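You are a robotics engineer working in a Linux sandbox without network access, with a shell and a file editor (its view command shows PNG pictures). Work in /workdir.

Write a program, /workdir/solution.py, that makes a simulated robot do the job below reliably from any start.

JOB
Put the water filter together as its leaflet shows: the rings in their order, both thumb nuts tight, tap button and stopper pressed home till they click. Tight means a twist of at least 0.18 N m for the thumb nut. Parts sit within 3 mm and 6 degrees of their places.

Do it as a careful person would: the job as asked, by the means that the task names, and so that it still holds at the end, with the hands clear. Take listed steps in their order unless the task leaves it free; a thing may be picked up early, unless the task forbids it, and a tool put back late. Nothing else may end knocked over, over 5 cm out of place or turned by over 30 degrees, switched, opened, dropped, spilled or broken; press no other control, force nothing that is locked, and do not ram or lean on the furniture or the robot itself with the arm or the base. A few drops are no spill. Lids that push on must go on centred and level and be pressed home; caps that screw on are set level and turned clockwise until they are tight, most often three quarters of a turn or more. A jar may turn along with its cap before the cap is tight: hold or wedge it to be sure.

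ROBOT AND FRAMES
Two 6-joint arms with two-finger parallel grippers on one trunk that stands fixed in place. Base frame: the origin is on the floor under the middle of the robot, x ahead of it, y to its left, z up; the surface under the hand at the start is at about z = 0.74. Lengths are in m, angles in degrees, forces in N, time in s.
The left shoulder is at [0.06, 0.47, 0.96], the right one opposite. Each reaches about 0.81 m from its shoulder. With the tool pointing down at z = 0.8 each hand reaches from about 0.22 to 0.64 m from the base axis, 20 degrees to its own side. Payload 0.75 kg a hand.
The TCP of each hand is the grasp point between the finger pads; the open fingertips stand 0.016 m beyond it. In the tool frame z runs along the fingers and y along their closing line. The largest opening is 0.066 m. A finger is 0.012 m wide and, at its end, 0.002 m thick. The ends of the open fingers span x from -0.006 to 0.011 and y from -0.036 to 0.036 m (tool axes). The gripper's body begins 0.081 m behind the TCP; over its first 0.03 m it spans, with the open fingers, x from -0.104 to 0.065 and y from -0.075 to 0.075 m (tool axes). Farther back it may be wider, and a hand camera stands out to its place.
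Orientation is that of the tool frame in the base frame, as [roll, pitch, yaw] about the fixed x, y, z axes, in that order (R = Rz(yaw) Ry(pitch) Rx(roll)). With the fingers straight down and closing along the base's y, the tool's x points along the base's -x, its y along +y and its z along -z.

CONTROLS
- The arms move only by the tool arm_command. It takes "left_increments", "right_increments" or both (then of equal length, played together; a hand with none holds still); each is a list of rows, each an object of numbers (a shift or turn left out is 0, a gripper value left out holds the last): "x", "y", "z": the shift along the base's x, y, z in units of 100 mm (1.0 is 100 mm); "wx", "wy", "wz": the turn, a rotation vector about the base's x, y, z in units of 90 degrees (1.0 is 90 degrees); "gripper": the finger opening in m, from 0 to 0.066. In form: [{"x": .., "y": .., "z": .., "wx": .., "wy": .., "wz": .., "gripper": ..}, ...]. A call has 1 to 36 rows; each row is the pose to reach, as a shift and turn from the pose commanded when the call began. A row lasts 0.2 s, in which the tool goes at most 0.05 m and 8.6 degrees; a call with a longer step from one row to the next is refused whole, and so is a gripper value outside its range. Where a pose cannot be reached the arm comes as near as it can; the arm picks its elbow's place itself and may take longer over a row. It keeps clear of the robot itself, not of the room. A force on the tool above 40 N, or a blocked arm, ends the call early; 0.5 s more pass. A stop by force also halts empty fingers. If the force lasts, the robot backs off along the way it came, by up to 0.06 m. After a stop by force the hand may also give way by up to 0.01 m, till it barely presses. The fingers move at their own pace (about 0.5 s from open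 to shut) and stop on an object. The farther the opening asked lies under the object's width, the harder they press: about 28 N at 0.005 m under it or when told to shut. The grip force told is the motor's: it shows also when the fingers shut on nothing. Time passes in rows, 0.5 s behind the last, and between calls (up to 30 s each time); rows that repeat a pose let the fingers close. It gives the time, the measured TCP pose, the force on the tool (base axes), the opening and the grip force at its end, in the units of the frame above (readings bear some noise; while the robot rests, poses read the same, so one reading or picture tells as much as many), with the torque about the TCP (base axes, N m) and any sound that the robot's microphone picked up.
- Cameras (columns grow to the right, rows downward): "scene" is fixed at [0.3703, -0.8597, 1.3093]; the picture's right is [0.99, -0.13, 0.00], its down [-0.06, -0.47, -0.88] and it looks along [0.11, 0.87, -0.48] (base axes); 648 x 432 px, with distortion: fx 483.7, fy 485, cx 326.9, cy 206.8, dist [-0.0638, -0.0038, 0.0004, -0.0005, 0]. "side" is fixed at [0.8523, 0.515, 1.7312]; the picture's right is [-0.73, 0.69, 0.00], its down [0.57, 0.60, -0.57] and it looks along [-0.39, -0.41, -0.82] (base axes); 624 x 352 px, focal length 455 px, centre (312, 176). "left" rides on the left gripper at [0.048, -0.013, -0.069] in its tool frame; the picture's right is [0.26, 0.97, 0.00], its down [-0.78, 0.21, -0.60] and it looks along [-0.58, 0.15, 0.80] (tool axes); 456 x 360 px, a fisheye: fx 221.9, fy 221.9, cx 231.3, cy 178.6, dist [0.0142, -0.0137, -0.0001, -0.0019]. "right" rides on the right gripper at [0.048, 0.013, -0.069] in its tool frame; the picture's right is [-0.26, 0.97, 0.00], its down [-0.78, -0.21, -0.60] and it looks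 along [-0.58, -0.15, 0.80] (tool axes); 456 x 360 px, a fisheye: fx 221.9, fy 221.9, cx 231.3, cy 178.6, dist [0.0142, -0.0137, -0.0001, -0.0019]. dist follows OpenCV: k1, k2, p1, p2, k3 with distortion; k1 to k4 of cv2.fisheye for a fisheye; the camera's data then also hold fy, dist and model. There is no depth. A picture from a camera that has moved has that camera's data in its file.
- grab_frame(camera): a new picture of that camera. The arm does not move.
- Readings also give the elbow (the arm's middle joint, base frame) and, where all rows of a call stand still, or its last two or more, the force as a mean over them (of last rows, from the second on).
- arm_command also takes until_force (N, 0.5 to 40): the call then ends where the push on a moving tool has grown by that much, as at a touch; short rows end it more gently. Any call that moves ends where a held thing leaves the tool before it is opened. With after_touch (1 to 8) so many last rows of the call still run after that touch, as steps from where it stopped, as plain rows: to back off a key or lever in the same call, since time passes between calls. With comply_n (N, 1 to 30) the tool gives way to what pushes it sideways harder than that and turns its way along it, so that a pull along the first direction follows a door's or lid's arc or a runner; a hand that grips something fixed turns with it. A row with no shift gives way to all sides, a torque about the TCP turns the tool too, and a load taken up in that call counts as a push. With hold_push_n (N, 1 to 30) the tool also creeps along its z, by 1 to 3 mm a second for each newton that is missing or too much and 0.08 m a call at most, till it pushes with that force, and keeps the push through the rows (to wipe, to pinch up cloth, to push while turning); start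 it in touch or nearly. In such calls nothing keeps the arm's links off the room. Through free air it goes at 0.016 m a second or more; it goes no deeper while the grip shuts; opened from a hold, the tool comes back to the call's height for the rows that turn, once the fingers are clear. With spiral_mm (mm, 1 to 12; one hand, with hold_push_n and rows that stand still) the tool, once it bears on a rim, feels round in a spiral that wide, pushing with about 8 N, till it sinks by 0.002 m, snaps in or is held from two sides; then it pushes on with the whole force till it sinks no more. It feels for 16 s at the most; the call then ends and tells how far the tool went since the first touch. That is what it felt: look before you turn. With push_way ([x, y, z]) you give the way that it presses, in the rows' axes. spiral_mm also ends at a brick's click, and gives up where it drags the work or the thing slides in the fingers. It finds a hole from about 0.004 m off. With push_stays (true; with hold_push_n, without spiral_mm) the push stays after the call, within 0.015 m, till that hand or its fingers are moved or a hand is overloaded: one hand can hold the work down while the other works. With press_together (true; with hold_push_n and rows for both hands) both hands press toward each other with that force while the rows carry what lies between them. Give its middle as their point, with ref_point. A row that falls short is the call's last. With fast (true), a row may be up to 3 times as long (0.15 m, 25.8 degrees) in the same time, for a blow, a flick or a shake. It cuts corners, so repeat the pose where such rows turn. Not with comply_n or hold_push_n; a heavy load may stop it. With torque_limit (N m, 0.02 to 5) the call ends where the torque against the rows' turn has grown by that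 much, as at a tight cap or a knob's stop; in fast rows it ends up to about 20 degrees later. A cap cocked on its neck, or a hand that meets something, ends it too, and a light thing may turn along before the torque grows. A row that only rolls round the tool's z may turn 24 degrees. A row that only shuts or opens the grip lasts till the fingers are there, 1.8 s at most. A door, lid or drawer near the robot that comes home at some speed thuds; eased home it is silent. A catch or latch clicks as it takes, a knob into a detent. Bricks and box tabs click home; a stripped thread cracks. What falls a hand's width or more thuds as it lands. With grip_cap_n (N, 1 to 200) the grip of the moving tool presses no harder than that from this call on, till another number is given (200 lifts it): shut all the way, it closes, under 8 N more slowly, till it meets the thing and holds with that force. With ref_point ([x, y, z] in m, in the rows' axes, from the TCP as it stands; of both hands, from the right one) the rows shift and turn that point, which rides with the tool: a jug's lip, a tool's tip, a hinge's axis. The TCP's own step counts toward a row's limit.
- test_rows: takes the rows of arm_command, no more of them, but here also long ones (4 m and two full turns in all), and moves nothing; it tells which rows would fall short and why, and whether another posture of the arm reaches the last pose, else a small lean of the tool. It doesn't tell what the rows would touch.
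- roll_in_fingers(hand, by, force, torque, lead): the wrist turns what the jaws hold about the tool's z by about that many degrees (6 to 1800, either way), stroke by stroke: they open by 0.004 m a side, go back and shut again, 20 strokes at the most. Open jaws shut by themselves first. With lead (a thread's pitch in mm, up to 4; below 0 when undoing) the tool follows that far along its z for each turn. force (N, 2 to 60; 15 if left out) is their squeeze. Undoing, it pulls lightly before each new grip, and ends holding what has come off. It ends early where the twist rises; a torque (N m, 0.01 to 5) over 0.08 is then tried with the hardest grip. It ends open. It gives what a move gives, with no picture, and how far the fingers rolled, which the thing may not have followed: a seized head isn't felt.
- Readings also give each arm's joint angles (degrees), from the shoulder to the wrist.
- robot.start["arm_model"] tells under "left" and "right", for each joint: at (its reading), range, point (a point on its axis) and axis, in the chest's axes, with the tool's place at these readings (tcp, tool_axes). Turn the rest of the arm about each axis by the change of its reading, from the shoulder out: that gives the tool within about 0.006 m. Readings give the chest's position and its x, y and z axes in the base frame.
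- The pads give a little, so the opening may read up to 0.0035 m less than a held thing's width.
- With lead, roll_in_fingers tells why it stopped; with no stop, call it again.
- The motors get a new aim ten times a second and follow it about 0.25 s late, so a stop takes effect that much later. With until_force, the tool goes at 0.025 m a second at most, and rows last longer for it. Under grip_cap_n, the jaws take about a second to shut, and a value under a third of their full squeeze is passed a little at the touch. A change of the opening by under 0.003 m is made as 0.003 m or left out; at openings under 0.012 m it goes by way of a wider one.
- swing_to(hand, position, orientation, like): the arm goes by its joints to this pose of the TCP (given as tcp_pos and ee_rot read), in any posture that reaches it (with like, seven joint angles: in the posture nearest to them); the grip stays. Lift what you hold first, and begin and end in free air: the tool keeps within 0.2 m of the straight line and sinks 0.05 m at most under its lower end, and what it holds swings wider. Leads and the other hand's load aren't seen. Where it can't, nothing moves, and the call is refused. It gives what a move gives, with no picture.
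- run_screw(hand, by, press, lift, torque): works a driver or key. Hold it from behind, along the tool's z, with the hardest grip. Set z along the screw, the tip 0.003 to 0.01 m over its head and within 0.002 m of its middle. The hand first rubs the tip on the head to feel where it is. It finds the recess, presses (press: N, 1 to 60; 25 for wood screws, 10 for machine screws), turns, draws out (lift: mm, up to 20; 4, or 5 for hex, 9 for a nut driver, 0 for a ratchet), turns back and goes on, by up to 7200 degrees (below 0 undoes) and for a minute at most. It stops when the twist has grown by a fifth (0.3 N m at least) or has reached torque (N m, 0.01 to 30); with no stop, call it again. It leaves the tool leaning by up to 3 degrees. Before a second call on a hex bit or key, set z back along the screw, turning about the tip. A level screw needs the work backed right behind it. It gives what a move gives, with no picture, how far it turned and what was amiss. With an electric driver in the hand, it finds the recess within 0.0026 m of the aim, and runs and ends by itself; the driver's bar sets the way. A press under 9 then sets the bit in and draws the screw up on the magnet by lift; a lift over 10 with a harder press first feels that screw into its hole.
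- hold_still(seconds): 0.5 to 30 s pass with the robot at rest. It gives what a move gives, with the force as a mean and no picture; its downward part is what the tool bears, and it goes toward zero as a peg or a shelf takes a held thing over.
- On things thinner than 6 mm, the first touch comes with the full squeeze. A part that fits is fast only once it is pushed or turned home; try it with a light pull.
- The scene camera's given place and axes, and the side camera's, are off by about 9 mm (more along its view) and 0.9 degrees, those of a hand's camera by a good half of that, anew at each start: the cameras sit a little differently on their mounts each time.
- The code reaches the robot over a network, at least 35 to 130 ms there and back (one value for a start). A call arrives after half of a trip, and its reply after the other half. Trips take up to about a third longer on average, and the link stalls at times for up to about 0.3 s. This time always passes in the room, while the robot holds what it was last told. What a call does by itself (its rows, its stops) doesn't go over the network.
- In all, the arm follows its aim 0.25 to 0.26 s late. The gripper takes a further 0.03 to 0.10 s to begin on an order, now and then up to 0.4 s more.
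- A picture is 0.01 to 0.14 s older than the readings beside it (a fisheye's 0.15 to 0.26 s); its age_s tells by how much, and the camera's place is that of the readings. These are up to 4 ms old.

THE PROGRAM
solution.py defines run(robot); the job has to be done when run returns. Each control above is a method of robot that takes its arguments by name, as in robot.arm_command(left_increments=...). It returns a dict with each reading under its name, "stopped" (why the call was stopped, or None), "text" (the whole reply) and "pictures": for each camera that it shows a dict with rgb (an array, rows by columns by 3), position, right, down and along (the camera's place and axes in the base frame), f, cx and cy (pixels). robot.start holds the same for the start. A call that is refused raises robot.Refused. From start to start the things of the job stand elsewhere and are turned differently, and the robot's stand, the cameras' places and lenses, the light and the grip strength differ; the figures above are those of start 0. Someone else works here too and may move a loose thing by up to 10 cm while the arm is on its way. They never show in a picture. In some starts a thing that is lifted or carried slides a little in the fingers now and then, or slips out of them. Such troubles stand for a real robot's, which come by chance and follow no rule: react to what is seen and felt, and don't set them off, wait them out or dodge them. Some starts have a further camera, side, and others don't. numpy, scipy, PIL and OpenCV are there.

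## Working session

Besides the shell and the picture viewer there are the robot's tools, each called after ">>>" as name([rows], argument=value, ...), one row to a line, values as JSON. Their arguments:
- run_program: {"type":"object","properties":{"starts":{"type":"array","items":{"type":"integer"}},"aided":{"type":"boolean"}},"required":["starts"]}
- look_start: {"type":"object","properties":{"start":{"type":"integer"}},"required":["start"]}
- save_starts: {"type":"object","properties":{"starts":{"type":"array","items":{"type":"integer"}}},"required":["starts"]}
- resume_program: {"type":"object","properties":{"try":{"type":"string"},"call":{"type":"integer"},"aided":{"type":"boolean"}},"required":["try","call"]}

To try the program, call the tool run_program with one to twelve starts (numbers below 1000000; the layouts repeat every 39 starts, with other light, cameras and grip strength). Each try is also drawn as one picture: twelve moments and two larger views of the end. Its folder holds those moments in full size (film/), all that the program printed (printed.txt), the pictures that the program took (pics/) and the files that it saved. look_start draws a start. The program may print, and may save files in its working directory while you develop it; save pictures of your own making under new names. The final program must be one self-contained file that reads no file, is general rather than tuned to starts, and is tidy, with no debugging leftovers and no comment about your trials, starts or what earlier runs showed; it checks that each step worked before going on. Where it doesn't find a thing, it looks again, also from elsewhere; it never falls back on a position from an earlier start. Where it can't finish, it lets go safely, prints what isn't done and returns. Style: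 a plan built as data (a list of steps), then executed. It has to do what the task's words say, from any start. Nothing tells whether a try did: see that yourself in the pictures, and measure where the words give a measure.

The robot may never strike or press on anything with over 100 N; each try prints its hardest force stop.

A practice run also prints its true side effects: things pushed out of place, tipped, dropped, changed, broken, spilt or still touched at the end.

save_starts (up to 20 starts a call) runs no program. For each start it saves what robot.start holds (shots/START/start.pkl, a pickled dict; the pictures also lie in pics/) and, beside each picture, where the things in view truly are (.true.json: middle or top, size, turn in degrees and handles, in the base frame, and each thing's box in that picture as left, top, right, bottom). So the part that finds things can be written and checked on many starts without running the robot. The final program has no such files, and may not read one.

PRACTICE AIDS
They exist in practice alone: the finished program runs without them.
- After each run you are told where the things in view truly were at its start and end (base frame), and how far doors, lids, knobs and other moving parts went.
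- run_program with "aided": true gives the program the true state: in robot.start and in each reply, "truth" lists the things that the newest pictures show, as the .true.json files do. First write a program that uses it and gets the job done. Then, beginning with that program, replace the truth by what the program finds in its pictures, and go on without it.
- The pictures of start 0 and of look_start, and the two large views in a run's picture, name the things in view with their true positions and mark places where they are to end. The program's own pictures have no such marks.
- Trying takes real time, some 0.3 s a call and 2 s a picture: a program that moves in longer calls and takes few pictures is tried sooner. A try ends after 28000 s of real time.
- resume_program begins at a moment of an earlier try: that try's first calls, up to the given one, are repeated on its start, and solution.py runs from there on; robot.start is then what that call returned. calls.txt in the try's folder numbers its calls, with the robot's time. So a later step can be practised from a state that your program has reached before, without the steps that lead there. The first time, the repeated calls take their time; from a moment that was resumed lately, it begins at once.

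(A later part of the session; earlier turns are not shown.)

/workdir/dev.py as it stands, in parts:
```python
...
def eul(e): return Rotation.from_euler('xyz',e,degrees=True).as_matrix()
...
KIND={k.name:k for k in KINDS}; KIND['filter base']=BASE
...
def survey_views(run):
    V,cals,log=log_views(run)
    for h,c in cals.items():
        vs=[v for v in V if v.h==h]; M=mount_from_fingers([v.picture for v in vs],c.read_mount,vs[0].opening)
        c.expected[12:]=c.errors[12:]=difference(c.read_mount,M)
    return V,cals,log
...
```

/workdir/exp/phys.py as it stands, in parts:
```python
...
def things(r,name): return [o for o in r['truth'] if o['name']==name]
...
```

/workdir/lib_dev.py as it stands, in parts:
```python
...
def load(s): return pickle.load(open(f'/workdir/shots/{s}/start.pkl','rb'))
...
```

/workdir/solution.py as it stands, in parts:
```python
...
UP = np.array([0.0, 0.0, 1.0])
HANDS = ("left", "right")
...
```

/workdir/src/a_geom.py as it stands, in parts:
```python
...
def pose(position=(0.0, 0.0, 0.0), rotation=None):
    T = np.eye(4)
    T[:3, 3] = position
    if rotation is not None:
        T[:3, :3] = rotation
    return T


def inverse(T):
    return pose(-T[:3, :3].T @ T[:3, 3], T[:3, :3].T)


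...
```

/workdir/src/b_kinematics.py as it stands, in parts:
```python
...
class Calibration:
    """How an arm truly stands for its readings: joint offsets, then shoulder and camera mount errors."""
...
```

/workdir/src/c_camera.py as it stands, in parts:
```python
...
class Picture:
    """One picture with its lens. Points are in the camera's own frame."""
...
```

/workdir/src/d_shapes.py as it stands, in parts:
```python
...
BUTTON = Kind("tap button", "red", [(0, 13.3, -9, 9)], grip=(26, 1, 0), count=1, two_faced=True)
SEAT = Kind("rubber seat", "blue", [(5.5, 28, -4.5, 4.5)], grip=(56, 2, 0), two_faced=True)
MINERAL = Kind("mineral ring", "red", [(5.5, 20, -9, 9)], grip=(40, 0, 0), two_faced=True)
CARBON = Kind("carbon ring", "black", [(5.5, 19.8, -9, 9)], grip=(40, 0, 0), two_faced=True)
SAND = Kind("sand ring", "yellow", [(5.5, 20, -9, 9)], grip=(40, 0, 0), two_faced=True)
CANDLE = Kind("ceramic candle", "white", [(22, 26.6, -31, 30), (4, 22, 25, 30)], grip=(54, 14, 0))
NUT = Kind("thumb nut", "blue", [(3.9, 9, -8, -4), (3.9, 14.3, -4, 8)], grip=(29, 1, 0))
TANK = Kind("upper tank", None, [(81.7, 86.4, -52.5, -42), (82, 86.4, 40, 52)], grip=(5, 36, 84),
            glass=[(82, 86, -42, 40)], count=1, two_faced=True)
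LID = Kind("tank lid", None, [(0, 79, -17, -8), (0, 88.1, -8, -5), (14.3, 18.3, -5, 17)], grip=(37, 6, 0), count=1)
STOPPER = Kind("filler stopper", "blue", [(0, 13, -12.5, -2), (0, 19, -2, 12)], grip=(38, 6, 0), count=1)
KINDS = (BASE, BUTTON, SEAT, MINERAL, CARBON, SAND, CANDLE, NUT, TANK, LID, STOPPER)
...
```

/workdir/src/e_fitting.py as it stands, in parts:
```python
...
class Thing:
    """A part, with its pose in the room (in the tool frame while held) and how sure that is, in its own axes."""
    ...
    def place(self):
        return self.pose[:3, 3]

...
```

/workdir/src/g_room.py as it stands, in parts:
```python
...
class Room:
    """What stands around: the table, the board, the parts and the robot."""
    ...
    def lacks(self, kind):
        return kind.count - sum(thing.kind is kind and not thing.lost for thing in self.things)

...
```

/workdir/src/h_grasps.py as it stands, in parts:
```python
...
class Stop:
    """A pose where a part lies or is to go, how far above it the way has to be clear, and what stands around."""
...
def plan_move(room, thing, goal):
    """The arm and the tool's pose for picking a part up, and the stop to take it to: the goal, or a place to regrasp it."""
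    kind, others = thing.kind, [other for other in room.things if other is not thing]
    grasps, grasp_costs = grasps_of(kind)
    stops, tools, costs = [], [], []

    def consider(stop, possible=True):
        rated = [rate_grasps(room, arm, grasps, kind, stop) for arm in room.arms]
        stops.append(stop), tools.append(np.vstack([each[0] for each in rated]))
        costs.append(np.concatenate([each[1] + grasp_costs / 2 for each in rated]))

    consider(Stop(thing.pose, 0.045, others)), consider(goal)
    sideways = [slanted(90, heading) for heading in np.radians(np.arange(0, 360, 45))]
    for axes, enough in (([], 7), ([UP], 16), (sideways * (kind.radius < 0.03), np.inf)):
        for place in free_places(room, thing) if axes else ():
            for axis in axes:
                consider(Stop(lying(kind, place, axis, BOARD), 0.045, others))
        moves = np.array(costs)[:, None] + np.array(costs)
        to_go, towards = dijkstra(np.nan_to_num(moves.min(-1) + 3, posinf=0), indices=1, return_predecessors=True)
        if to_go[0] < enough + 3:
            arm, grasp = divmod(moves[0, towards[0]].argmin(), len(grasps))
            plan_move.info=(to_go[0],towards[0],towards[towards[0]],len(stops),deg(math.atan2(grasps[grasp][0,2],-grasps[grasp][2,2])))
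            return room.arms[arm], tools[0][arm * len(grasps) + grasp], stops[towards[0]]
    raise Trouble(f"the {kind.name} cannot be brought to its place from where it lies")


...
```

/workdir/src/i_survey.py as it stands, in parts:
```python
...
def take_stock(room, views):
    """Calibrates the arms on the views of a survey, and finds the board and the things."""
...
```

```bash
cd /workdir; cat src/i_survey.py; cat dev.py t3.py par.sh mk.sh exp/log.py exp/e23.py
```

```text
# ---------------------------------------------------------------- finding things

WORK_AREA = np.array([[0.16, -0.68], [0.78, 0.68]])
PART_HEIGHT = 0.759


def on_level(camera, rays, height):
    """Where rays (camera frame) meet a level plane, and how far away."""
    ways = np.einsum("...ij,...j->...i", camera[..., :3, :3], rays)
    distance = (camera[..., 2, 3] - height) / np.maximum(-ways[..., 2], 1e-3)
    return camera[..., :2, 3] + distance[..., None] * ways[..., :2], distance


def colour_spots(view):
    """The colour and the ray of each patch that could be a small part."""
    camera, spots = view.camera(), []
    for number, colour in enumerate(TINTS):
        mask = (view.picture.likeness(colour) > 0.5).astype(np.uint8)
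        for contour in cv2.findContours(mask, cv2.RETR_LIST, cv2.CHAIN_APPROX_NONE)[0]:
            if 20 < len(contour) < 200 and cv2.contourArea(contour, True) < -0.055 * len(contour) ** 2:
                rays = view.picture.rays(contour)
                ray = unit(rays.mean(0))
                place, distance = on_level(camera, ray, PART_HEIGHT)
                if (0.009 < norm(rays - ray, axis=1).mean() * distance < 0.034 and distance < 0.55
                        and np.all((place > WORK_AREA[0]) & (place < WORK_AREA[1])) and view.sees(rays, (), camera).all()):
                    spots.append((number, ray))
    return spots


def calibrate_roughly(views):
    """Finds the joint offsets at which the colour spots of different views fall together on the table."""
    arms = list({id(view.calibration): view.calibration for view in views}.values())
    spots = [(number, colour, ray) for number, view in enumerate(views) for colour, ray in colour_spots(view)]
    number, colour, rays = (np.array(column) for column in zip(*spots))
    owner = np.array([arms.index(views[each].calibration) for each in number])
    angles = np.array([views[each].angles for each in number])
    first, second = np.nonzero((number[:, None] < number) & (colour[:, None] == colour))

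    def scatter(offsets, width, pairs):
        places = np.zeros((len(rays), 2))
        for index, (arm, offset) in enumerate(zip(arms, offsets.reshape(-1, 6))):
            own = owner == index
            places[own] = on_level(arm.tool(angles[own] + offset * arm.spread[:6]) @ arm.mount(), rays[own], PART_HEIGHT)[0]
        gaps = ((places[first[pairs]] - places[second[pairs]]) ** 2).sum(1)
        return 0.25 * offsets @ offsets - np.exp(-0.5 * gaps / width ** 2).sum()

    offsets = np.zeros((len(arms), 6))
    for index in range(len(arms)):
        pairs = (owner[first] == index) & (owner[second] == index)
        trials = np.tile(offsets, (7 ** 3, 1, 1))
        trials[:, index, 3:] = 0.8 * (np.indices((7, 7, 7)).reshape(3, -1).T - 3)
        offsets = min(trials, key=lambda trial: scatter(trial.ravel(), 0.015, pairs))
    for width in (0.012, 0.006):
        offsets = minimize(scatter, offsets.ravel(), (width, slice(None)), tol=0.05).x
    for arm, offset in zip(arms, offsets.reshape(-1, 6)):
        arm.errors[:6] += offset * arm.spread[:6]


class Overhead:
    """Many views laid over each other on level planes, as maps of the work area."""

    CELL = 0.002

    def __init__(self, views, others=()):
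        self.views, self.masks = views, []
        self.cells = np.stack(np.meshgrid(*(np.arange(*span, self.CELL) for span in WORK_AREA.T), indexing="ij"), -1)
        for view in views:
            camera, picture = view.camera(), view.picture
            pixels = np.stack(np.meshgrid(np.arange(1.5, picture.width, 4), np.arange(1.5, picture.height, 4)), -1)
            rays = picture.rays(pixels)
            clear = view.sees(rays * on_level(camera, rays, PART_HEIGHT)[1][:, None].clip(0, 1), others, camera)
            self.masks.append(cv2.erode(clear.reshape(pixels.shape[:2]).astype(np.float32), None))

    def mean(self, height, measure):
        """The mean over the views of measure(picture, pixels) at a height, and how well each cell is seen."""
        points = np.dstack([self.cells, np.full(self.cells.shape[:2], height)]).astype(np.float32)
        total = weights = 0.0
        for view, mask in zip(self.views, self.masks):
            camera = view.camera()
            local = (points - camera[:3, 3].astype(np.float32)) @ camera[:3, :3].astype(np.float32)
            pixels = view.picture.project(local)
            sharpness = (0.33 * max(camera[2, 3] - height, 0) / (local ** 2).sum(-1)) ** 2
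            weight = view.picture.sample((pixels - 1.5) / 4, mask) * sharpness.clip(0, 2) * (sharpness > 0.04)
            total, weights = total + weight * measure(view.picture, pixels), weights + weight
        return total / (weights + 0.15), weights

    def at(self, layer, points):
        return map_coordinates(layer, np.moveaxis((points[..., :2] - WORK_AREA[0]) / self.CELL, -1, 0), order=1)

    def band(self, inner, outer):
        """A ring-shaped filter that sums to 1, and the direction of each of its cells as a complex number."""
        reach = int(outer / self.CELL) + 2
        offsets = self.CELL * np.arange(-reach, reach + 1)
        offsets = offsets[:, None] + 1j * offsets
        ring = (np.minimum(abs(offsets) - inner, outer - abs(offsets)) / self.CELL + 0.5).clip(0, 1)
        return ring / ring.sum(), np.exp(1j * np.angle(offsets))

    def edges(self, height):
        """Strength of the edges, with twice their direction as the phase."""
        def measure(picture, pixels):
            down, right = np.gradient(picture.sample(pixels), axis=(0, 1))
            tensor = ((down + 1j * right) ** 2).mean(-1)
            return tensor / (abs(tensor) + 6.0 ** 2)
        return self.mean(height, measure)[0]

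    def circles(self, edges, radius, slack):
        """For each cell, how well the edges follow a circle round it."""
        ring, direction = self.band(radius - slack, radius + slack)
        return fftconvolve(edges, ring / direction ** 2, "same").real

    def patches(self, colour, height, radius):
        """For each cell, how much of a colour there is in a disc round it, wide areas of that colour left out."""
        likeness = self.mean(height, lambda picture, pixels: picture.sample(pixels, picture.likeness(colour)))[0]
        likeness = cv2.morphologyEx(likeness, cv2.MORPH_TOPHAT, (self.band(-1, 0.036)[0] > 0).astype(np.uint8))
        return fftconvolve(likeness, self.band(-1, 0.8 * radius)[0], "same")

    def peaks(self, score, least, apart=0.025):
        """The places of the score's peaks, the highest first."""
        top = (score == cv2.dilate(score, np.ones((2 * int(apart / self.CELL / 1.4) + 1,) * 2))) & (score > least)
        return self.cells[top][np.argsort(-score[top])]


def find_board(overhead):
    """The board's pose: the rectangle of its size that stands out brightest from the table."""
    shade = overhead.mean(BOARD, lambda picture, pixels: np.log(picture.sample(pixels)[..., 1:].sum(-1) + 40))[0]
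    slopes = np.dstack(np.gradient(shade)).reshape(-1, 2).clip(-0.1, 0.1)
    fits = []
    for heading in np.radians(np.arange(-20, 20.1, 0.25)):
        axes = turn(heading * UP)[:, :2].T
        middle, score = np.array([0, 0, (BOARD + TABLE) / 2]), 0.0
        for axis, half in zip(axes, BOARD_SIZE):
            along = overhead.cells.reshape(-1, 2) @ axis[:2] / overhead.CELL + 500
            rise = np.convolve(np.bincount(along.round().astype(int), slopes @ axis[:2], 1000), [1, 2, 1], "same")
            span = round(2 * half / overhead.CELL)
            both = np.sqrt(rise[:-span].clip(0) * -rise[span:].clip(max=0))
            middle, score = middle + axis * ((both.argmax() - 500) * overhead.CELL + half), score + both.max()
        fits.append((score, pose(middle, turn(heading * UP))))
    return max(fits, key=lambda fit: fit[0])[1]


def find_backdrop(room, views):
    """The wide pale areas behind the board, such as the leaflet, as a tree of places."""
    overhead = Overhead(views, [thing for thing in room.things if thing.kind.radius > 0.025])
    pale = overhead.mean(TABLE + 0.004, lambda picture, pixels: picture.sample(pixels, picture.likeness("white")))[0] > 0.3
    pale &= room.beyond_board(np.dstack([overhead.cells, pale]))[..., :2].max(-1) > 0.01
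    for thing in room.things:
        pale &= norm(overhead.cells - thing.place[:2], axis=-1) > thing.kind.radius * (1 + 0.5 * (thing.kind is TANK))
    pale = cv2.morphologyEx(pale.astype(np.uint8), cv2.MORPH_OPEN, np.ones((14, 14))) > 0
    return cKDTree(np.vstack([overhead.cells[pale & (overhead.cells[..., 0] > BACK_OF_TABLE)], WORK_AREA[1]]))


def best_views(views, point, others, count):
    """The views that show a point from nearest by."""
    rated = []
    for view in views:
        local = carry(inverse(view.camera()), point + CORNERS)
        rated.append(view.sees(local, others, view.camera()).mean() ** 2 / norm(local[0]))
    return [views[index] for index in np.argsort(rated)[::-1][:count] if rated[index] > 0]


def find_base(views, overhead):
    """The base by its top rim, set so that its rods fall on dark spots and its tap on the side that shows one."""
    place = overhead.peaks(overhead.circles(overhead.edges(BOARD + 0.135), 0.087, 0.003), 0)[0]
    poses = np.array([spun(heading) for heading in np.radians(np.arange(180))])
    poses = np.vstack([shifted(poses, [*place + 0.001 * (np.array(step) - 8), BOARD]) for step in np.ndindex(17, 17)])
    dark = sum(overhead.mean(BOARD + height, lambda picture, pixels: 255 - picture.sample(pixels)[..., 2])[0]
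               for height in (0.15, 0.18, 0.21))
    dark = cv2.morphologyEx(dark, cv2.MORPH_TOPHAT, np.ones((9, 9)))
    best = poses[overhead.at(dark, carry(poses, RODS.tubes[:, [4, 5, 2]])).prod(1).argmax()]
    bases = [Thing(BASE, best @ spun(heading), STANDING) for heading in (0, math.pi)]
    for base in bases:
        adjust(views, [base], (2, 2))
    return max(bases, key=lambda base: agreement(views, Thing(TAP, base.pose), [base]))


def recognise(room, views, kinds, place, thorough=True):
    """The part that fits best at a place, lying flat or in any other way, and its score."""
    views = best_views(views, np.r_[place[:2], PART_HEIGHT], room.things, 6)
    others = [other for other in room.things if norm(other.place[:2] - place[:2]) < other.kind.extent + 0.15]
    inset = -room.beyond_board(np.r_[place[:2], BOARD])[:2].max()

    def fitted(thing, reaches):
        adjust(views, [thing], reaches, others)
        return agreement(views, thing, others) - 15 * room.misfit(thing), thing

    def best(trials):
        rough = sorted((fitted(thing, (5, 3)) for thing in trials), key=lambda fit: -fit[0])
        return max((fitted(thing, (3, 2, 2)) for _, thing in rough[:4]), key=lambda fit: fit[0])

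    flat = best([Thing(kind, lying(kind, place, axis, BOARD if inset > 0 else TABLE), FLAT if thorough or inset > 0.008 else LOOSE)
                 for kind in kinds for axis in (UP, -UP)[:2 - kind.two_faced]])
    if not thorough or flat[0] > 0.68 and not -0.03 < inset < 0.004:
        return flat
    other = best([Thing(kind, lying(kind, place, slanted(tilt, heading), BOARD if inset > 0.01 else TABLE), LOOSE)
                  for kind in ([flat[1].kind] if flat[0] > 0.68 else kinds) for tilt in (25, 52, 90, 130, 160)[:5 - 2 * kind.two_faced]
                  for heading in np.radians(np.arange(0, 360, 45 if tilt < 135 else 90))])
    return other if other[0] > flat[0] + 0.03 and 5 < tilt_of(other[1].pose) < 175 or other[0] > flat[0] + 0.15 else flat


def find_large(room, views):
    """Adds the base, the tank and the lid to the room, where they are not known yet."""
    overhead = Overhead(views, [thing for thing in room.things if thing.kind is BASE])
    if room.lacks(BASE):
        room.add(find_base(views, overhead))
    for kind, rim in ((TANK, TANK.top), (LID, -0.005)):
        if room.lacks(kind):
            score = overhead.circles(overhead.edges(BOARD - 0.002 + rim - kind.bottom), kind.radius - 0.001, 0.004)
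            for place in [place for place in overhead.peaks(score, 0.15) if room.gap_at(place) > 0.03][:1]:
                thing = Thing(kind, lying(kind, place, UP, BOARD - 0.002), LOOSE)
                adjust(views, [thing], (8, 5, 3, 2, 2), room.things)
                if agreement(views, thing, room.things) > 0.35:
                    room.add(thing)


def likely_places(room, views):
    """Places where unknown small parts may lie, the likeliest first, each with the colour seen there."""
    overhead = Overhead(views, [thing for thing in room.things if thing.kind in (BASE, LID)])
    low, high = overhead.edges(BOARD + 0.015), overhead.edges(BOARD + 0.059)
    patches = np.array([overhead.patches(colour, PART_HEIGHT, 0.016) for colour in TINTS])
    coloured = patches.max(0) + 0.7 * (overhead.circles(low, 0.02, 0.002) + overhead.circles(low, 0.0055, 0.0015))
    white = overhead.patches("white", BOARD + 0.027, 0.026) + maximum_filter(
        overhead.circles(high, 0.0266, 0.002) + overhead.circles(high, 0.004, 0.002), 3)
    return ([(place, TINTS[np.argmax([overhead.at(layer, place[None]) for layer in patches])]) for place in overhead.peaks(coloured, 0.3)]
            + [(place, "white") for place in overhead.peaks(white, 0.4)])


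def find_small(room, views, thorough=True):
    """Adds the small parts that the views show and that are not known yet. Gives the places that stay in doubt."""
    doubtful = []
    for place, colour in likely_places(room, views):
        kinds = [kind for kind in KINDS if kind.colour == colour and room.lacks(kind)]
        if kinds and room.gap_at(place) > 0.004 and sum(each == colour for _, each, _ in doubtful) < 4:
            score, thing = recognise(room, views, kinds, place, thorough)
            if DEBUG: DEBUG(colour,place,score,thing)
            if score > (0.5 if thorough else 0.4):
                room.add(thing)
            else:
                doubtful.append((score, colour, thing))
    return [thing for _, _, thing in sorted(doubtful, key=lambda fit: -fit[0]) if room.lacks(thing.kind)]


def take_stock(room, views):
    """Calibrates the arms on the views of a survey, and finds the board and the things."""
    calibrations = [arm.calibration for arm in room.arms]
    calibrate_roughly(views)
    for thorough in (False, True):
        room.things, room.board = [], find_board(Overhead(views))
        find_large(room, views)
        doubtful = find_small(room, views, thorough)
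        marks = [thing for thing in room.things if thorough or thing.kind not in (BASE, CANDLE)]
        adjust(views, marks, (2, 2, 2) if thorough else (4, 3, 3, 2, 2), room.things, True, calibrations)
    room.backdrop = find_backdrop(room, views)
    return doubtful
DEBUG=None
import sys,glob
for _f in sorted(glob.glob('/workdir/src/*.py')): exec(compile(open(_f).read(),_f,'exec'))
from lib_dev import *
np.set_printoptions(precision=2,suppress=True,linewidth=200)
def eul(e): return Rotation.from_euler('xyz',e,degrees=True).as_matrix()
def dots(a,uvs,k=2,col=(0,255,0),r=12):
    for u in uvs: cv2.circle(a,tuple(np.rint(((u+.5)*k-.5)*16).astype(int)),r,col,-1,cv2.LINE_AA,4)
    return a
from scipy.optimize import least_squares
KIND={k.name:k for k in KINDS}; KIND['filter base']=BASE
def true_thing(o):
    k=KIND[o['name']]; c=np.array(o['centre'])
    if k is BASE:
        y=rad(o['yaw']); return Thing(k,pose([c[0]-0.0195*math.sin(y),c[1]+0.0195*math.cos(y),BOARD],turn([0,0,y-math.pi/2])),np.array([1e-3,1e-3,1e-5,1e-5,1e-5,0.01]))
    if o['tilt']==0:
        z=min((TABLE,BOARD),key=lambda z:abs(z-o['foot_top_z'][0])); c[2]=z-k.bottom if abs(z-o['foot_top_z'][0])<0.002 else c[2]
        return Thing(k,pose(c),np.array([3e-4,3e-4,1e-4,1e-4,1e-4,1e-4]))
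def log_views(run,cals=None):
    log=pickle.load(open(run+'/log.pkl','rb')); st=log[0][2]; out=[]; last=st
    cals=cals or {h:Calibration([0.06,0.47 if h=='left' else -0.47,0.96],inverse(pose(st[h+'_tcp_pos'],eul(st[h+'_ee_rot'])))@Picture(st['pictures'][h]).read_pose) for h in HANDS}
    for i,(name,k,r) in enumerate(log):
        if 'left_tcp_pos' in r: last=r
        if name=='grab_frame' and k['camera'] in HANDS:
            h=k['camera']; v=View(Picture(r['pictures'][h]),cals[h],cals[h].read_angles(pose(last[h+'_tcp_pos'],eul(last[h+'_ee_rot']))),last[h+'_opening']); v.i=i; v.h=h; v.truth=r.get('truth'); out.append(v)
    return out,cals,log
def overlay(v,things,k=2,others=(),gam=1):
    a=up((255*(v.picture.rgb/255.)**gam).astype(np.uint8),k)
    for t in things:
        e=expected_edges(v,t,list(things)+list(others))
        if e: dots(a,e.pixels[e.outline],k,r=10+2*k); dots(a,e.pixels[~e.outline],k,(255,0,255),r=10+2*k)
    return a
import time
def survey_views(run):
    V,cals,log=log_views(run)
    for h,c in cals.items():
        vs=[v for v in V if v.h==h]; M=mount_from_fingers([v.picture for v in vs],c.read_mount,vs[0].opening)
        c.expected[12:]=c.errors[12:]=difference(c.read_mount,M)
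    return V,cals,log
def ortho(V,z,f,cell=0.002):
    xs=np.arange(0.78,0.16,-cell); ys=np.arange(0.68,-0.68,-cell); G=np.stack([*np.meshgrid(xs,ys,indexing='ij'),np.full((len(xs),len(ys)),z)],-1); S=0;W=1e-6
    for v in V:
        C=v.camera(); P=carry(inverse(C),G.reshape(-1,3)); d=norm(P,axis=1); ok=d<0.6; ok[ok]=v.sees(P[ok],[],C); w=(ok*((C[2,3]-z)/d**2)**2).reshape(G.shape[:2])[...,None]
        S=S+w*v.picture.sample(v.picture.project(P).reshape(*G.shape[:2],2),f(v.picture)).reshape(*G.shape[:2],-1); W=W+w
    return S/W
def cached(s,run='030'):
    V,cals,log=survey_views(glob.glob(f'runs/{run}_start{s}')[0]); calibrate_roughly(V); return V,cals,log
def heat(m,top): a=(m[::-1,::-1]/top*255).clip(0,255).astype(np.uint8); return np.dstack([a]*3)
def err(t,T):
    c=[np.array(o['centre']) for o in T if o['name']==t.kind.name]
    return min(((t.place-x)*1e3 for x in c),key=norm) if c else np.zeros(3)
def judge(room,V,T):
    tr=lambda t,G=np.eye(4): min([o for o in T if o['name']==t.kind.name],key=lambda o:norm(carry(G,t.place)-o['centre']),default=None)
    P=[(t.place,tr(t)['centre']) for t in room.things if tr(t) and tr(t)['tilt']==0 and norm(err(t,T))<20 and t.kind is not TANK]; A,B=np.array(P)[:,0],np.array(P)[:,1]
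    R=Rotation.align_vectors(B-B.mean(0),A-A.mean(0))[0].as_matrix(); G=pose(B.mean(0)-R@A.mean(0),R); out=[]; worst=0
    for t in room.things:
        o=tr(t,G); a=agreement(best_views(V,t.place,[x for x in room.things if x is not t],6),t,room.things)
        if t.kind is BASE:
            b=[true_thing(o) for o in T if o['name']=='filter base'][0]; d=difference(b.pose,G@t.pose)*np.r_[[1e3]*3,[57.3]*3]; out.insert(0,f'base {d[[0,1,2,5]].round(1)}'+' BAD'*int(abs(d[5])>1.5))
        elif o is None: out.append(f'btn{t.place.round(2)} {tilt_of(t.pose):.0f} a{a:.2f}')
        else:
            e=norm(carry(G,t.place)-o['centre'])*1e3; ti=tilt_of(t.pose); dt=min(abs(ti-o['tilt']),abs(180-ti-o['tilt']) if t.kind.two_faced else 999); worst=max(worst,e)
            if e>2.5 or dt>5 or a<0.55: out.append(f"{t.kind.name[:6]} e{e:.1f} tilt {ti:.0f}/{o['tilt']} a{a:.2f}")
    out+=[f'LACKS {k.name}' for k in KINDS if room.lacks(k)]
    return f'G{np.degrees(turn_vector(R)).round(1)}{((B-A).mean(0)*1e3).round(1)} worst {worst:.1f} | '+' | '.join(out)
from dev import *
import dev, types
for s in sys.argv[1:]:
    V,cals,log=survey_views(glob.glob(f'runs/03[0-3]_start{s}')[0]); t0=time.time(); T=truth(int(s)%39); room=Room([types.SimpleNamespace(calibration=c) for c in cals.values()])
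    def dbg(col,p,sc,t):
        o=min(T,key=lambda o:norm(np.array(o['centre'][:2])-p)); d=norm(np.array(o['centre'][:2])-p)
        open(f'/tmp/seeds{s}','a').write(f"{s} {col} {p} true {o['name'][:8] if d<0.025 else '-'} {o['tilt'] if d<0.025 else ''} : {t.kind.name[:4]} {sc:.2f} t{tilt_of(t.pose):.0f}\n")
    dev.DEBUG=dbg; open(f'/tmp/seeds{s}','w')
    D=take_stock(room,V)
    print(s,judge(room,V,T),'board',difference(room.things[0].pose@spun(math.pi),room.board)[[0,1,5]]*[1e3,1e3,57.3],[(t.kind.name,t.place) for t in D],f'{time.time()-t0:.0f}s',flush=True)
#!/bin/bash
# usage: par.sh script.py args...   (splits args over two processes)
export OMP_NUM_THREADS=1 OPENBLAS_NUM_THREADS=1; S=$1; shift; A=(); B=(); i=0
for x in "$@"; do if [ $((i%2)) = 0 ]; then A+=($x); else B+=($x); fi; i=$((i+1)); done
python $S "${A[@]}" > /tmp/o1 2>&1 & python $S "${B[@]}" > /tmp/o2 2>&1; wait; cat /tmp/o1 /tmp/o2
#!/bin/bash
cd /workdir; cat src/*.py exp/log.py "$@" > solution.py; python -m py_compile solution.py
import pickle, time
class Logged:
    def __init__(s,r): s.r=r; s.start=r.start; s.Refused=r.Refused; s.log=[('start',{},dict(r.start))]
    def __getattr__(s,n):
        def f(**k):
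            r=getattr(s.r,n)(**k); s.log.append((n,k,dict(r))); return r
        return f
    def done(s): pickle.dump(s.log,open('log.pkl','wb'))
def say(*a): open('out.txt','a').write(' '.join(str(np.round(x,2)) if isinstance(x,(np.ndarray,float)) else str(x) for x in a)+'\n')
np.set_printoptions(suppress=True,linewidth=200)
DOWN=np.diag([-1.,1,-1])
def toolR(az,tilt=0,roll=0): return turn([0,0,rad(az)])@turn([0,-rad(tilt),0])@DOWN@turn([0,0,rad(roll)])
def radial(a,p): s=a.calibration.shoulder[:3,3]; return deg(math.atan2(p[1]-s[1],p[0]-s[0]))
SURVEY=np.radians([[25,-21,116,-11,84,126],[22,-17,114,-24,102,-4],[14,9,85,-24,81,-122],[-6,36,47,-29,92,-122],[-28,21,72,-27,68,-79],[-68,25,60,20,77,-129],[-56,13,74,-2,97,-47],[-48,-3,102,14,104,25],[-68,0,98,35,91,83],[-36,37,43,37,100,92],[-33,-25,123,34,68,74],[4,20,68,8,100,25]])
REST=np.radians([5,-28,112,0,95,5])
def run(robot):
    robot=Logged(robot); arms=[Arm(robot,h) for h in HANDS]; room=Room(arms)
    try:
        M={'left':1,'right':np.array([-1,1,1,-1,1,-1])}
        for a in arms: room.travel(a,REST*M[a.name],0.066)
        for a in arms:
            for q in SURVEY: room.travel(a,q*M[a.name]); a.look()
            room.travel(a,REST*M[a.name])
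    finally: robot.done()
```

```bash
cd /workdir; time ./par.sh t3.py 5 7 9 30 31 23 29 25 12 37 1 2
```

```text
5 G[ 0.   0.1 -0.2][ 1.5 -3.1 -0.1] worst 1.7 | base [ 0.3 -0.3 -0.6  0. ] | btn[0.62 0.1  0.76] 0 a0.69 board [-40.65  -0.52  -0.2 ] [] 33s
9 G[0.  0.  0.2][ 3.9  1.1 -0.1] worst 2.4 | base [-1.3  0.  -0.6 -0. ] | btn[ 0.6  -0.08  0.76] 11 a0.67 board [-42.76   0.27  -0.24] [] 33s
31 G[ 0.   0.  -0.1][ 8.7 -3.1 -0.1] worst 2.3 | base [-0.3 -0.6 -0.3  0.6] | filler e1.0 tilt 7/0 a0.73 | thumb  e1.5 tilt 18/24 a0.78 | btn[0.44 0.17 0.76] 0 a0.71 board [-40.21   0.6   -0.22] [] 34s
29 G[0.  0.1 0.1][-1.6 -0.1 -0.1] worst 1.6 | base [ 0.1  0.2 -0.4  0. ] | rubber e0.8 tilt 13/20 a0.75 | btn[ 0.58 -0.18  0.76] 0 a0.70 board [-39.85   0.29   0.02] [] 33s
12 G[0.  0.1 0.5][ 4.5  2.7 -0.2] worst 2.1 | base [-0.3 -1.  -0.4  0.5] | btn[ 0.63 -0.04  0.75] 94 a0.73 board [-39.98  -0.47  -0.04] [] 31s
1 G[0.  0.1 0.2][-1.1  0.5 -0.2] worst 2.2 | base [-0.2 -0.7 -0.5  0.5] | btn[0.63 0.1  0.76] 0 a0.76 board [-40.82  -1.42  -0.07] [] 28s
7 G[ 0.1  0.  -0.4][-0.5 -5.  -0.3] worst 2.0 | base [-0.6  0.3 -0.5  0.3] | btn[0.55 0.18 0.76] 0 a0.75 board [-77.94  13.78  -1.98] [] 32s
30 G[0.  0.  0.2][-0.1 -0.6  0.1] worst 2.1 | base [-1.2 -0.1 -0.7 -0.1] | rubber e1.3 tilt 14/22 a0.72 | btn[0.55 0.14 0.76] 0 a0.74 board [-43.45  -0.42  -0.24] [] 38s
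23 G[ 0.   0.1 -0.3][-2.2 -0.2 -0.2] worst 1.6 | base [-0.9  0.  -0.7 -0.1] | btn[0.27 0.28 0.76] 32 a0.69 board [-41.75   0.39   0.04] [] 35s
25 G[0.  0.  0.2][-3.1  2.  -0.2] worst 2.4 | base [ 0.1 -0.  -0.3 -0.3] | btn[ 0.51 -0.18  0.76] 0 a0.76 board [-39.52  -0.74  -0.05] [] 30s
37 G[ 0.   0.1 -0.7][-3.3 -1.2 -0.2] worst 1.4 | base [ 0.   0.3 -0.6 -0.4] | rubber e1.4 tilt 13/23 a0.66 | btn[ 0.63 -0.03  0.75] 85 a0.77 board [-39.16   0.75  -0.07] [] 29s
2 G[ 0.  -0.  -0.5][ 1.8 -5.2 -0.1] worst 2.6 | base [-0.3 -0.8 -0.2  0.3] | upper  e2.6 tilt 0/0 a0.66 | btn[0.51 0.23 0.76] 0 a0.73 board [-103.82   -9.59    7.93] [] 31s
real	3m18.740s
user	6m28.151s
sys	0m1.595s
```

```bash
cd /workdir; cat exp/phys.py exp/e19.py exp/e21.py exp/e22.py; cat lib_dev.py
```

```text
import json
class LArm(Arm):
    def send(s,commands,grip=None,**o):
        ok=super().send(commands,grip,**o); r=s.reply
        for l in r['text'].split('\n'):
            if not l.startswith(('left','right','time','chest')): say('   TXT',l)
        return ok
def things(r,name): return [o for o in r['truth'] if o['name']==name]
def nearest(r,name,p): return min(things(r,name),key=lambda o:norm(np.array(o['centre'])[:len(p)]-p),default=None)
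def report(robot,name,p,cam='side'):
    r=robot.grab_frame(camera=cam); o=nearest(r,name,p); b=things(r,'filter base')
    say('TRUTH',name,o and (o['centre'],o['yaw'],o['tilt']),'base',b and (b[0]['centre'],b[0]['yaw'],b[0]['tilt'])); return o
def base_pose(b): y=rad(b['yaw']); return pose([b['centre'][0]-0.0195*math.sin(y),b['centre'][1]+0.0195*math.cos(y),BOARD],turn([0,0,y-math.pi/2]))
def begin(robot,start):
    robot=Logged(robot); resumed='arm_model' not in robot.start or robot.start.get('time',0)>0.1
    if resumed: robot.start=pickle.load(open(f'/workdir/shots/{start}/start.pkl','rb'))
    arms={h:LArm(robot,h) for h in HANDS}
    for h,a in arms.items(): a.calibration.errors=np.array(json.load(open('/workdir/cals.json'))[f'runs/005_start{start}'][h])
    if resumed:
        r=robot.hold_still(seconds=0.5)
        for a in arms.values(): a.note(r); a.lead=sag_and_friction(a.angles)[0]; a.aim=a.calibration.read_tool(a.angles+a.lead)
    import sys; sys.path.insert(0,'/workdir'); import lib_dev
    T=robot.grab_frame(camera='side')['truth']; room=Room(list(arms.values())); K={k.name:k for k in KINDS}
    for o in T:
        if o['name']=='filter base': B=base_pose(o); room.things.append(Thing(BASE,B))
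        elif o['name'] in K: room.things.append(Thing(K[o['name']],pose(o['centre'])))
    room.board=base_pose(things({'truth':lib_dev.truth(start)},'filter base')[0])@pose([0.0395,0,-0.006])
    return robot,arms,room,B
def miss(a,goal,pt,tag=''): say(tag,'miss',(carry(goal,pt)-carry(a.tool,pt))*1e3,np.degrees(turn_vector(goal[:3,:3]@a.tool[:3,:3].T)),a.reply.get(a.name+'_mean force') or a.reply[a.name+'_force'],a.reply['time'])
Q=np.array([0.003,0,0.011])
def find(room,kind,p): return min([t for t in room.things if t.kind is kind],key=lambda t:norm(t.place[:2]-p))
def plan(room,t,target,entry,arms=None):
    G,c0=grasps_of(t.kind); best=None; t0=time.time()
    for a in arms or room.arms:
        T1,c1=rate_grasps(room,a,t.pose,G,gap_for(t.kind),(0,0.02,0.05)); ok=np.isfinite(c1)
        if not ok.any(): continue
        T2,c2=rate_grasps(room,a,target,G[ok],gap_for(t.kind,0.008),(0,entry/2,entry+0.016),[x for x in room.things if x is not t]+[Thing(t.kind,target)],UP)
        c=c0[ok]+c1[ok]+c2; i=c.argmin()
        if best is None or c[i]<best[0]: best=(c[i],a,T1[ok][i],T2[i],G[ok][i])
    say('plan',t.kind.name,best[0],best[1].name,'lean',deg(angle_between(best[4][:3,2],-UP)),np.degrees(best[1].calibration.angles(best[2])),np.degrees(best[1].calibration.angles(best[3])),time.time()-t0)
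    return best[1:]
def park(room,a): room.travel(a,a.calibration.angles(pose([0.27,a.calibration.shoulder[1,3]*1.1,1.08],toolR(0,0))),0.066)
def take(robot,room,a,t,T1,G):
    back=way_back(T1); room.travel(a,a.calibration.angles(shifted(T1,0.05*back)),gap_for(t.kind))
    a.home_in(shifted(T1,0.012*back),PINCH,back,0.001,2); a.go_straight(T1,0.004); miss(a,T1,PINCH,'pick')
    a.set_grip(0); say('opening',a.opening*1e3); p=t.place.copy(); t.holder=a.calibration; t.pose=inverse(G); a.held=t
    a.go_straight(shifted(T1,0.05*UP)); o=report(robot,t.kind.name,p[:2],a.name)
    if o and norm(np.array(o['centre'])[:2]-p[:2])<0.02: say('in hand',carry(inverse(a.tool),o['centre'])*1e3,t.place*1e3)
def let_go(a,spare=0.010):
    t=a.held; t.pose=a.tool@t.pose; t.holder=None; a.held=None; a.relax(); a.set_grip(gap_for(t.kind,spare))
def sweeps(room,a,nut,leans,things):
    best=None
    for lean in leans:
        G=grasp_pose(NUT,lean,0.002); az=np.radians(np.arange(0,720,4)); tools=np.array([nut@spun(-x)@G for x in az]); q=a.calibration.angles(tools)
        ok=np.tile((room.clearance(a,q[:90],0.04,things=things)>0.002)&(comfort(q[:90])>rad(4)),2); ok[1:]&=np.nan_to_num(abs(np.diff(q,axis=0)).max(1),nan=9)<rad(13)
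        run=0
        for i,o in enumerate(ok):
            run=run+1 if o else 0
            if best is None or run>best[0]: best=(run,lean,az[i-run+1:i+1],G)
    say('sweep',best[0]*4,best[1],np.degrees(best[2][[0,-1]])); return best[2],best[3]
def run(robot):
    robot,arms,room,B=begin(robot,0)
    try:
        a=arms['left']; rod=np.array([0.438,0.134,0.971]); pt=PINCH
        def st(tag): say(tag,(carry(a.tool,pt)-rod-0.003*UP)*1e3,'F',np.array(a.reply.get('left_mean force') or a.reply['left_force']).round(0),'M',a.reply['left_moment'],'op',a.opening*1e3,a.reply['time'])
        a.set_grip(0.04); a.lead=np.zeros(6); a.go_straight(shifted(a.tool,0.05*UP)); park(room,arms['right'])
        room.things=[Thing(BASE,B),Thing(CANDLE,pose([0.438,0.134,0.925]))]
        az,G=sweeps(room,a,pose(rod-0.007*UP),[48],room.things); az=az[-26:]
        def tools(az): return np.array([pose(rod)@spun(-x)@G for x in az])
        room.travel(a,a.calibration.angles(shifted(tools(az)[0],0.04*UP))); a.go_straight(tools(az)[0],0.006)
        for i in range(27):
            st('open'); a.set_grip(0)
            ok=a.follow(a.calibration.angles(tools(az[1:])),push=-10*UP*(i>15),torque_limit=0.2); st('turned'); o=report(robot,'thumb nut',rod[:2],'left'); rod=np.array(o['centre'])
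            a.shift([np.zeros(3)]*3,grip=0.04); a.lead=a.lead if i<=15 and ok else sag_and_friction(a.angles)[0]
            now=min(range(len(az)),key=lambda k:norm(turn_vector(tools(az)[k][:3,:3].T@a.tool[:3,:3])))
            a.follow(a.calibration.angles(tools(az[now::-1])))
    finally: robot.done()
def run(robot):
    robot,arms,room,B=begin(robot,0)
    try:
        for a in arms.values(): park(room,a)
        def put(t,target,entry,force,name):
            a,T1,T2,G=plan(room,t,target,entry); take(robot,room,a,t,T1,G); a.look(); pt=carry(inverse(G),[0,0,t.kind.bottom])
            if t.kind is TANK: a.go_straight(shifted(T1,0.1*UP)); a.look()
            H=shifted(T2,entry*UP); room.travel(a,a.calibration.angles(shifted(H,0.02*UP))); miss(a,shifted(H,0.02*UP),pt,'over'); o=report(robot,name,target[:2,3],a.name); robot.grab_frame(camera='scene')
            if o: say('in hand',carry(inverse(a.tool),o['centre'])*1e3,t.place*1e3)
            if t.kind is TANK and o:
                t.spread=LOOSE.copy(); v=a.look(); adjust([v],[t],(12,8,5,3,2)); say('fit',t.place*1e3,(a.tool@t.pose)[:3,2:].T*1e3,agreement([v],t))
                Tt=a.tool@t.pose; D=pose(target[:3,3],turn_onto(Tt[:3,2],UP)@Tt[:3,:3]); T2=D@inverse(t.pose); pt=carry(t.pose,[0,0,t.kind.bottom])
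            H=shifted(T2,0.014*UP); a.go_straight(shifted(T2,entry*UP+0.01*UP)); a.home_in(H,pt); miss(a,H,pt,'hover'); report(robot,name,target[:2,3],a.name); say('CALLS',len(robot.log))
            for f in force:
                d=a.creep(-UP,f,8); miss(a,T2,pt,f'creep {f} {d*1e3:.1f}'); report(robot,name,target[:2,3],a.name)
            let_go(a); report(robot,name,target[:2,3],a.name); a.go_straight(shifted(a.tool,0.04*UP)); report(robot,name,target[:2,3],a.name); robot.grab_frame(camera='scene'); park(room,a)
        put(find(room,TANK,[0,0]),B@pose([0,0,0.1334+0.0525]),0.095,(3,3,8),'upper tank')
        put(find(room,LID,[0,0]),B@pose([0,0,0.1334+0.1045+0.008]),0.014,(3,3,8),'tank lid')
        put(find(room,STOPPER,[0,0]),B@pose([0,0,0.1334+0.1045+0.008+0.017+0.002]),0.014,(3,3,6,10,15,20),'filler stopper')
    finally: robot.done()
def run(robot):
    robot,arms,room,B=begin(robot,0)
    try:
        a=arms['right']; T0=a.tool.copy(); a.go_straight(shifted(T0,0.02*UP)); o=report(robot,'filler stopper',T0[:2,3],'right'); l=nearest(robot.log[-1][2],'tank lid',T0[:2,3]); say(l['centre'])
        pt=carry(inverse(a.tool),o['centre']); G=pose(np.array(l['centre'])+0.035*UP-T0[:3,:3]@pt,T0[:3,:3]); a.home_in(G,pt); d=a.creep(-UP,3,8); say(d); T=a.tool.copy(); q=a.angles.copy()
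        for f in (6,10,14,18,22,26,30,34,38):
            ok=a.follow(np.array([q,q]),push=-f*UP,free=False); miss(a,T,pt,f'push {f}'); say(a.opening*1e3); report(robot,'filler stopper',T0[:2,3],'right')
            if not ok or 'heard' in a.reply: break
        a.relax(); miss(a,T,pt,'relaxed'); a.set_grip(0.05);  miss(a,T,pt,'open'); report(robot,'filler stopper',T0[:2,3],'right'); a.go_straight(shifted(T,0.04*UP)); miss(a,shifted(T,0.04*UP),pt,'up'); a.look()
    finally: robot.done()
import pickle, json, numpy as np, cv2
from PIL import Image
def load(s): return pickle.load(open(f'/workdir/shots/{s}/start.pkl','rb'))
def truth(s):
    out=[]
    for c in ['side','scene','left','right']:
        try: t=json.load(open(f'/workdir/shots/{s}/pics/000_{c}.true.json'))['things']
        except: continue
        for o in t:
            if not any(o['name']==p['name'] and o.get('centre')==p.get('centre') for p in out): out.append(o)
    return out
def up(a,k): return cv2.resize(a,None,fx=k,fy=k,interpolation=cv2.INTER_CUBIC)
def save(a,n): Image.fromarray(a).save('/workdir/v/'+n+'.png')
import glob, os
def montage(files,name,cols=4,k=1,crop=None):
    ims=[]
    for f in files:
        a=np.array(Image.open(f).convert('RGB'))
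        if crop: a=a[crop[1]:crop[3],crop[0]:crop[2]]
        a=up(a,k) if k!=1 else a.copy()
        cv2.putText(a,os.path.basename(f)[:-4],(5,18),0,0.6,(255,0,255),2); ims.append(a)
    tile(ims,name,cols)
def tile(ims,name,cols=4):
    H=max(a.shape[0] for a in ims);W=max(a.shape[1] for a in ims)
    ims=[np.pad(a,((0,H-a.shape[0]),(0,W-a.shape[1]),(0,0))) for a in ims]
    while len(ims)%cols: ims.append(ims[0]*0)
    save(np.vstack([np.hstack(ims[i:i+cols]) for i in range(0,len(ims),cols)]),name)
```

View /workdir/start0/pics/000_side.png

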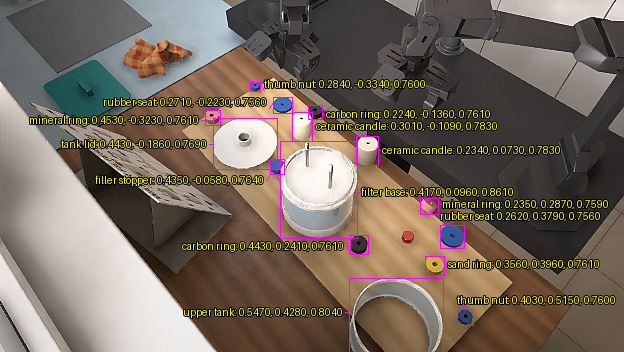

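```bash
cd /workdir; mkdir -p rooms; cat > t5.py <<'E'
from dev import *
import types
for s in sys.argv[1:]:
    V,cals,log=survey_views(glob.glob(f'runs/03[0-3]_start{s}')[0]); room=Room([types.SimpleNamespace(calibration=c) for c in cals.values()])
    D=take_stock(room,V)
    for t in D:
        if room.lacks(t.kind): room.add(t)
    pickle.dump(([(t.kind.name,t.pose) for t in room.things],room.board,room.backdrop.data,[c.errors for c in cals.values()]),open(f'rooms/{s}.pkl','wb'))
    print(s,[k.name for k in KINDS if room.lacks(k)],len(room.backdrop.data),flush=True)
E
time ./par.sh t5.py 5 7 9 30 31 23 29 25 12 37 1 2 24 20 32 6 28 13 17 35 10 22 26 11
```

```text
5 [] 2669
9 [] 5735
31 [] 4516
29 [] 11889
12 [] 9908
1 [] 4090
24 [] 11089
32 [] 11345
28 [] 15129
17 [] 7109
10 [] 15693
26 [] 13759
7 [] 5177
30 [] 572
23 [] 12427
25 [] 9013
37 [] 4924
2 [] 17960
20 [] 15790
6 [] 14535
13 [] 15166
35 [] 18383
22 [] 3667
11 [] 9223
real	6m52.435s
user	13m31.280s
sys	0m1.840s
```

```bash
cd /workdir; cat > src/j_plan.py <<'E'
# ---------------------------------------------------------------- the plan


@dataclass(frozen=True)
class Step:
    """A part, where its middle comes to rest on the base (tap along x), how far it slides to get there (mm), and what then."""
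    kind: Kind
    place: tuple
    entry: float
    then: str = None


def on_both_rods(kind, height, entry, then=None):
    return [Step(kind, (0, y, height), entry, then) for y in (39, -39)]


PLAN = [
    Step(BUTTON, (116.1, 0, 71.5), 12.5, "press"),
    *on_both_rods(SEAT, 137.4, 86),
    *on_both_rods(MINERAL, 151, 77),
    *on_both_rods(CARBON, 169, 59),
    *on_both_rods(SAND, 187, 41),
    *on_both_rods(CANDLE, 173, 77),
    *on_both_rods(NUT, 219, 8, "tighten"),
    Step(TANK, (0, 0, 185.4), 87),
    Step(LID, (0, 0, 247), 9),
    Step(STOPPER, (0, 0, 268), 10, "press"),
]


E
cat > t6.py <<'E'
from dev import *
import types
st=load(0)
def make(s):
    th,board,bd,errs=pickle.load(open(f'rooms/{s}.pkl','rb')); arms=[]
    for h,e in zip(HANDS,errs):
        c=Calibration([0.06,0.47 if h=='left' else -0.47,0.96],inverse(pose(st[h+'_tcp_pos'],eul(st[h+'_ee_rot'])))@Picture(st['pictures'][h]).read_pose); c.errors=e
        arms.append(types.SimpleNamespace(calibration=c,name=h,angles=np.radians([5,-28,112,0,95,5])))
    room=Room(arms); room.things=[Thing(KIND[n],T) for n,T in th]; room.board=board; room.backdrop=cKDTree(bd); return room
if __name__=='__main__':
  for s in sys.argv[1:]:
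    room=make(s); base=room.things[0]; placed=[]; out=[]; t0=time.time()
    for step in PLAN:
        t=[x for x in room.things if x.kind is step.kind and x not in placed][0]; txt=step.kind.name.split()[-1][:3]+step.kind.name[0]
        for n in range(5):
            goal=Stop(base.pose@pose(1e-3*np.array(step.place)),step.entry*1e-3+0.025,[x for x in room.things if x is not t],True)
            try: arm,tool,stop=plan_move(room,t,goal)
            except Trouble as e: txt+=f' FAIL{t.place[:2]}'; break
            txt+=f' {arm.name[0]}{plan_move.info[4]:.0f}'+(f'({plan_move.info[0]:.0f})' if plan_move.info[0]>8 else ''); t.pose=stop.pose
            if stop.final: break
        t.pose=goal.pose; placed.append(t)
        if '(' in txt or 'FAIL' in txt: out.append(txt)
    print(s,base.place[:2],' | '.join(out),f'{time.time()-t0:.0f}s',flush=True)
E
time ./par.sh t6.py 5 7 9 30 31 23 29 25 12 37 1 2 24 20 32 6 28 13 17 35 10 22 26 11
```

```text
Traceback (most recent call last):
  File "/workdir/t6.py", line 17, in <module>
    try: arm,tool,stop=plan_move(room,t,goal)
                       ~~~~~~~~~^^^^^^^^^^^^^
  File "/workdir/src/h_grasps.py", line 99, in plan_move
    for axes, enough in (([], 7), ([UP], 16), (sideways * (kind.radius < 0.03), np.inf)):
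                                               ~~~~~~~~~^~~~~~~~~~~~~~~~~~~~~~
TypeError: can't multiply sequence by non-int of type 'numpy.bool'
Traceback (most recent call last):
  File "/workdir/t6.py", line 17, in <module>
    try: arm,tool,stop=plan_move(room,t,goal)
                       ~~~~~~~~~^^^^^^^^^^^^^
  File "/workdir/src/h_grasps.py", line 99, in plan_move
    for axes, enough in (([], 7), ([UP], 16), (sideways * (kind.radius < 0.03), np.inf)):
                                               ~~~~~~~~~^~~~~~~~~~~~~~~~~~~~~~
TypeError: can't multiply sequence by non-int of type 'numpy.bool'
real	0m1.812s
user	0m2.693s
sys	0m0.337s
```

```bash
cd /workdir; python - <<'E'
p='src/h_grasps.py'; s=open(p).read()
s=s.replace("np.radians(np.arange(0, 360, 45))]\n    for axes, enough in (([], 7), ([UP], 16), (sideways * (kind.radius < 0.03), np.inf)):","np.radians(np.arange(0, 360, 45)) if kind.radius < 0.03]\n    for axes, enough in (([], 7), ([UP], 16), (sideways, np.inf)):")
open(p,'w').write(s)
E
time ./par.sh t6.py 5 7 9 30 31 23 29 25 12 37 1 2 24 20 32 6 28 13 17 35 10 22 26 11
```

```text
5 [ 0.58 -0.03] butt FAIL[0.62 0.1 ] | sear r48(8) | rinm l12(10) r36 | canc l18(8) r42 | nutt l12(11) l60 | tanu l6(11) r42 40s
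9 [0.56 0.05] rinm r6(16) l6(11) l30 | canc l-12(10) l-60 24s
31 [ 0.55 -0.03] rinm l54(8) 14s
29 [ 0.48 -0.03] nutt l-108(9) l42 | stof FAIL[ 0.66 -0.08] 43s
12 [ 0.48 -0.  ] butt FAIL[ 0.63 -0.04] | stof l78(12) l48 41s
1 [ 0.52 -0.02] butt FAIL[0.63 0.1 ] 27s
24 [ 0.51 -0.04] butt FAIL[ 0.65 -0.06] | rinc FAIL[0.63 0.1 ] 38s
32 [0.51 0.06] rinm r54(9) 16s
28 [ 0.47 -0.05] canc l-12(9) r36 19s
17 [ 0.48 -0.04] canc FAIL[ 0.63 -0.01] 28s
10 [0.44 0.06]  15s
26 [ 0.48 -0.07] stof FAIL[ 0.67 -0.13] 28s
7 [0.59 0.01] rinm l54(9) | canc l18(13) r48 16s
30 [0.55 0.01] sear r-48(9) | rinc l42(9) 11s
23 [0.48 0.06] sear r-54(9) | stof l-138(12) l42 30s
25 [ 0.5  -0.03] nutt l-108(9) l42 29s
37 [ 0.48 -0.11] butt FAIL[ 0.63 -0.03] | rins l60(9) 33s
2 [0.52 0.04] nutt r-18(9) l24 18s
20 [ 0.54 -0.04]  14s
6 [ 0.48 -0.1 ] butt l12(13) l36 | rinm l0(8) r12 | tanu l48(8) | stof FAIL[ 0.68 -0.08] 38s
13 [ 0.44 -0.02] butt FAIL[ 0.57 -0.02] 29s
35 [ 0.43 -0.  ] rinc FAIL[ 0.17 -0.31] 28s
22 [ 0.61 -0.02] butt l-48(14) r30 | sear FAIL[ 0.41 -0.41] | rinm r-60(10) | rinc r18(12) r60 | rins l-30(11) l66 | canc FAIL[0.39 0.03] | tanu l6(12) r48(9) 60s
11 [0.52 0.  ] butt FAIL[0.67 0.16] | rins l12(13) l42 | rins r42(8) | stof r90(12) r48 43s
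real	5m50.523s
user	10m49.992s
sys	0m28.532s
```

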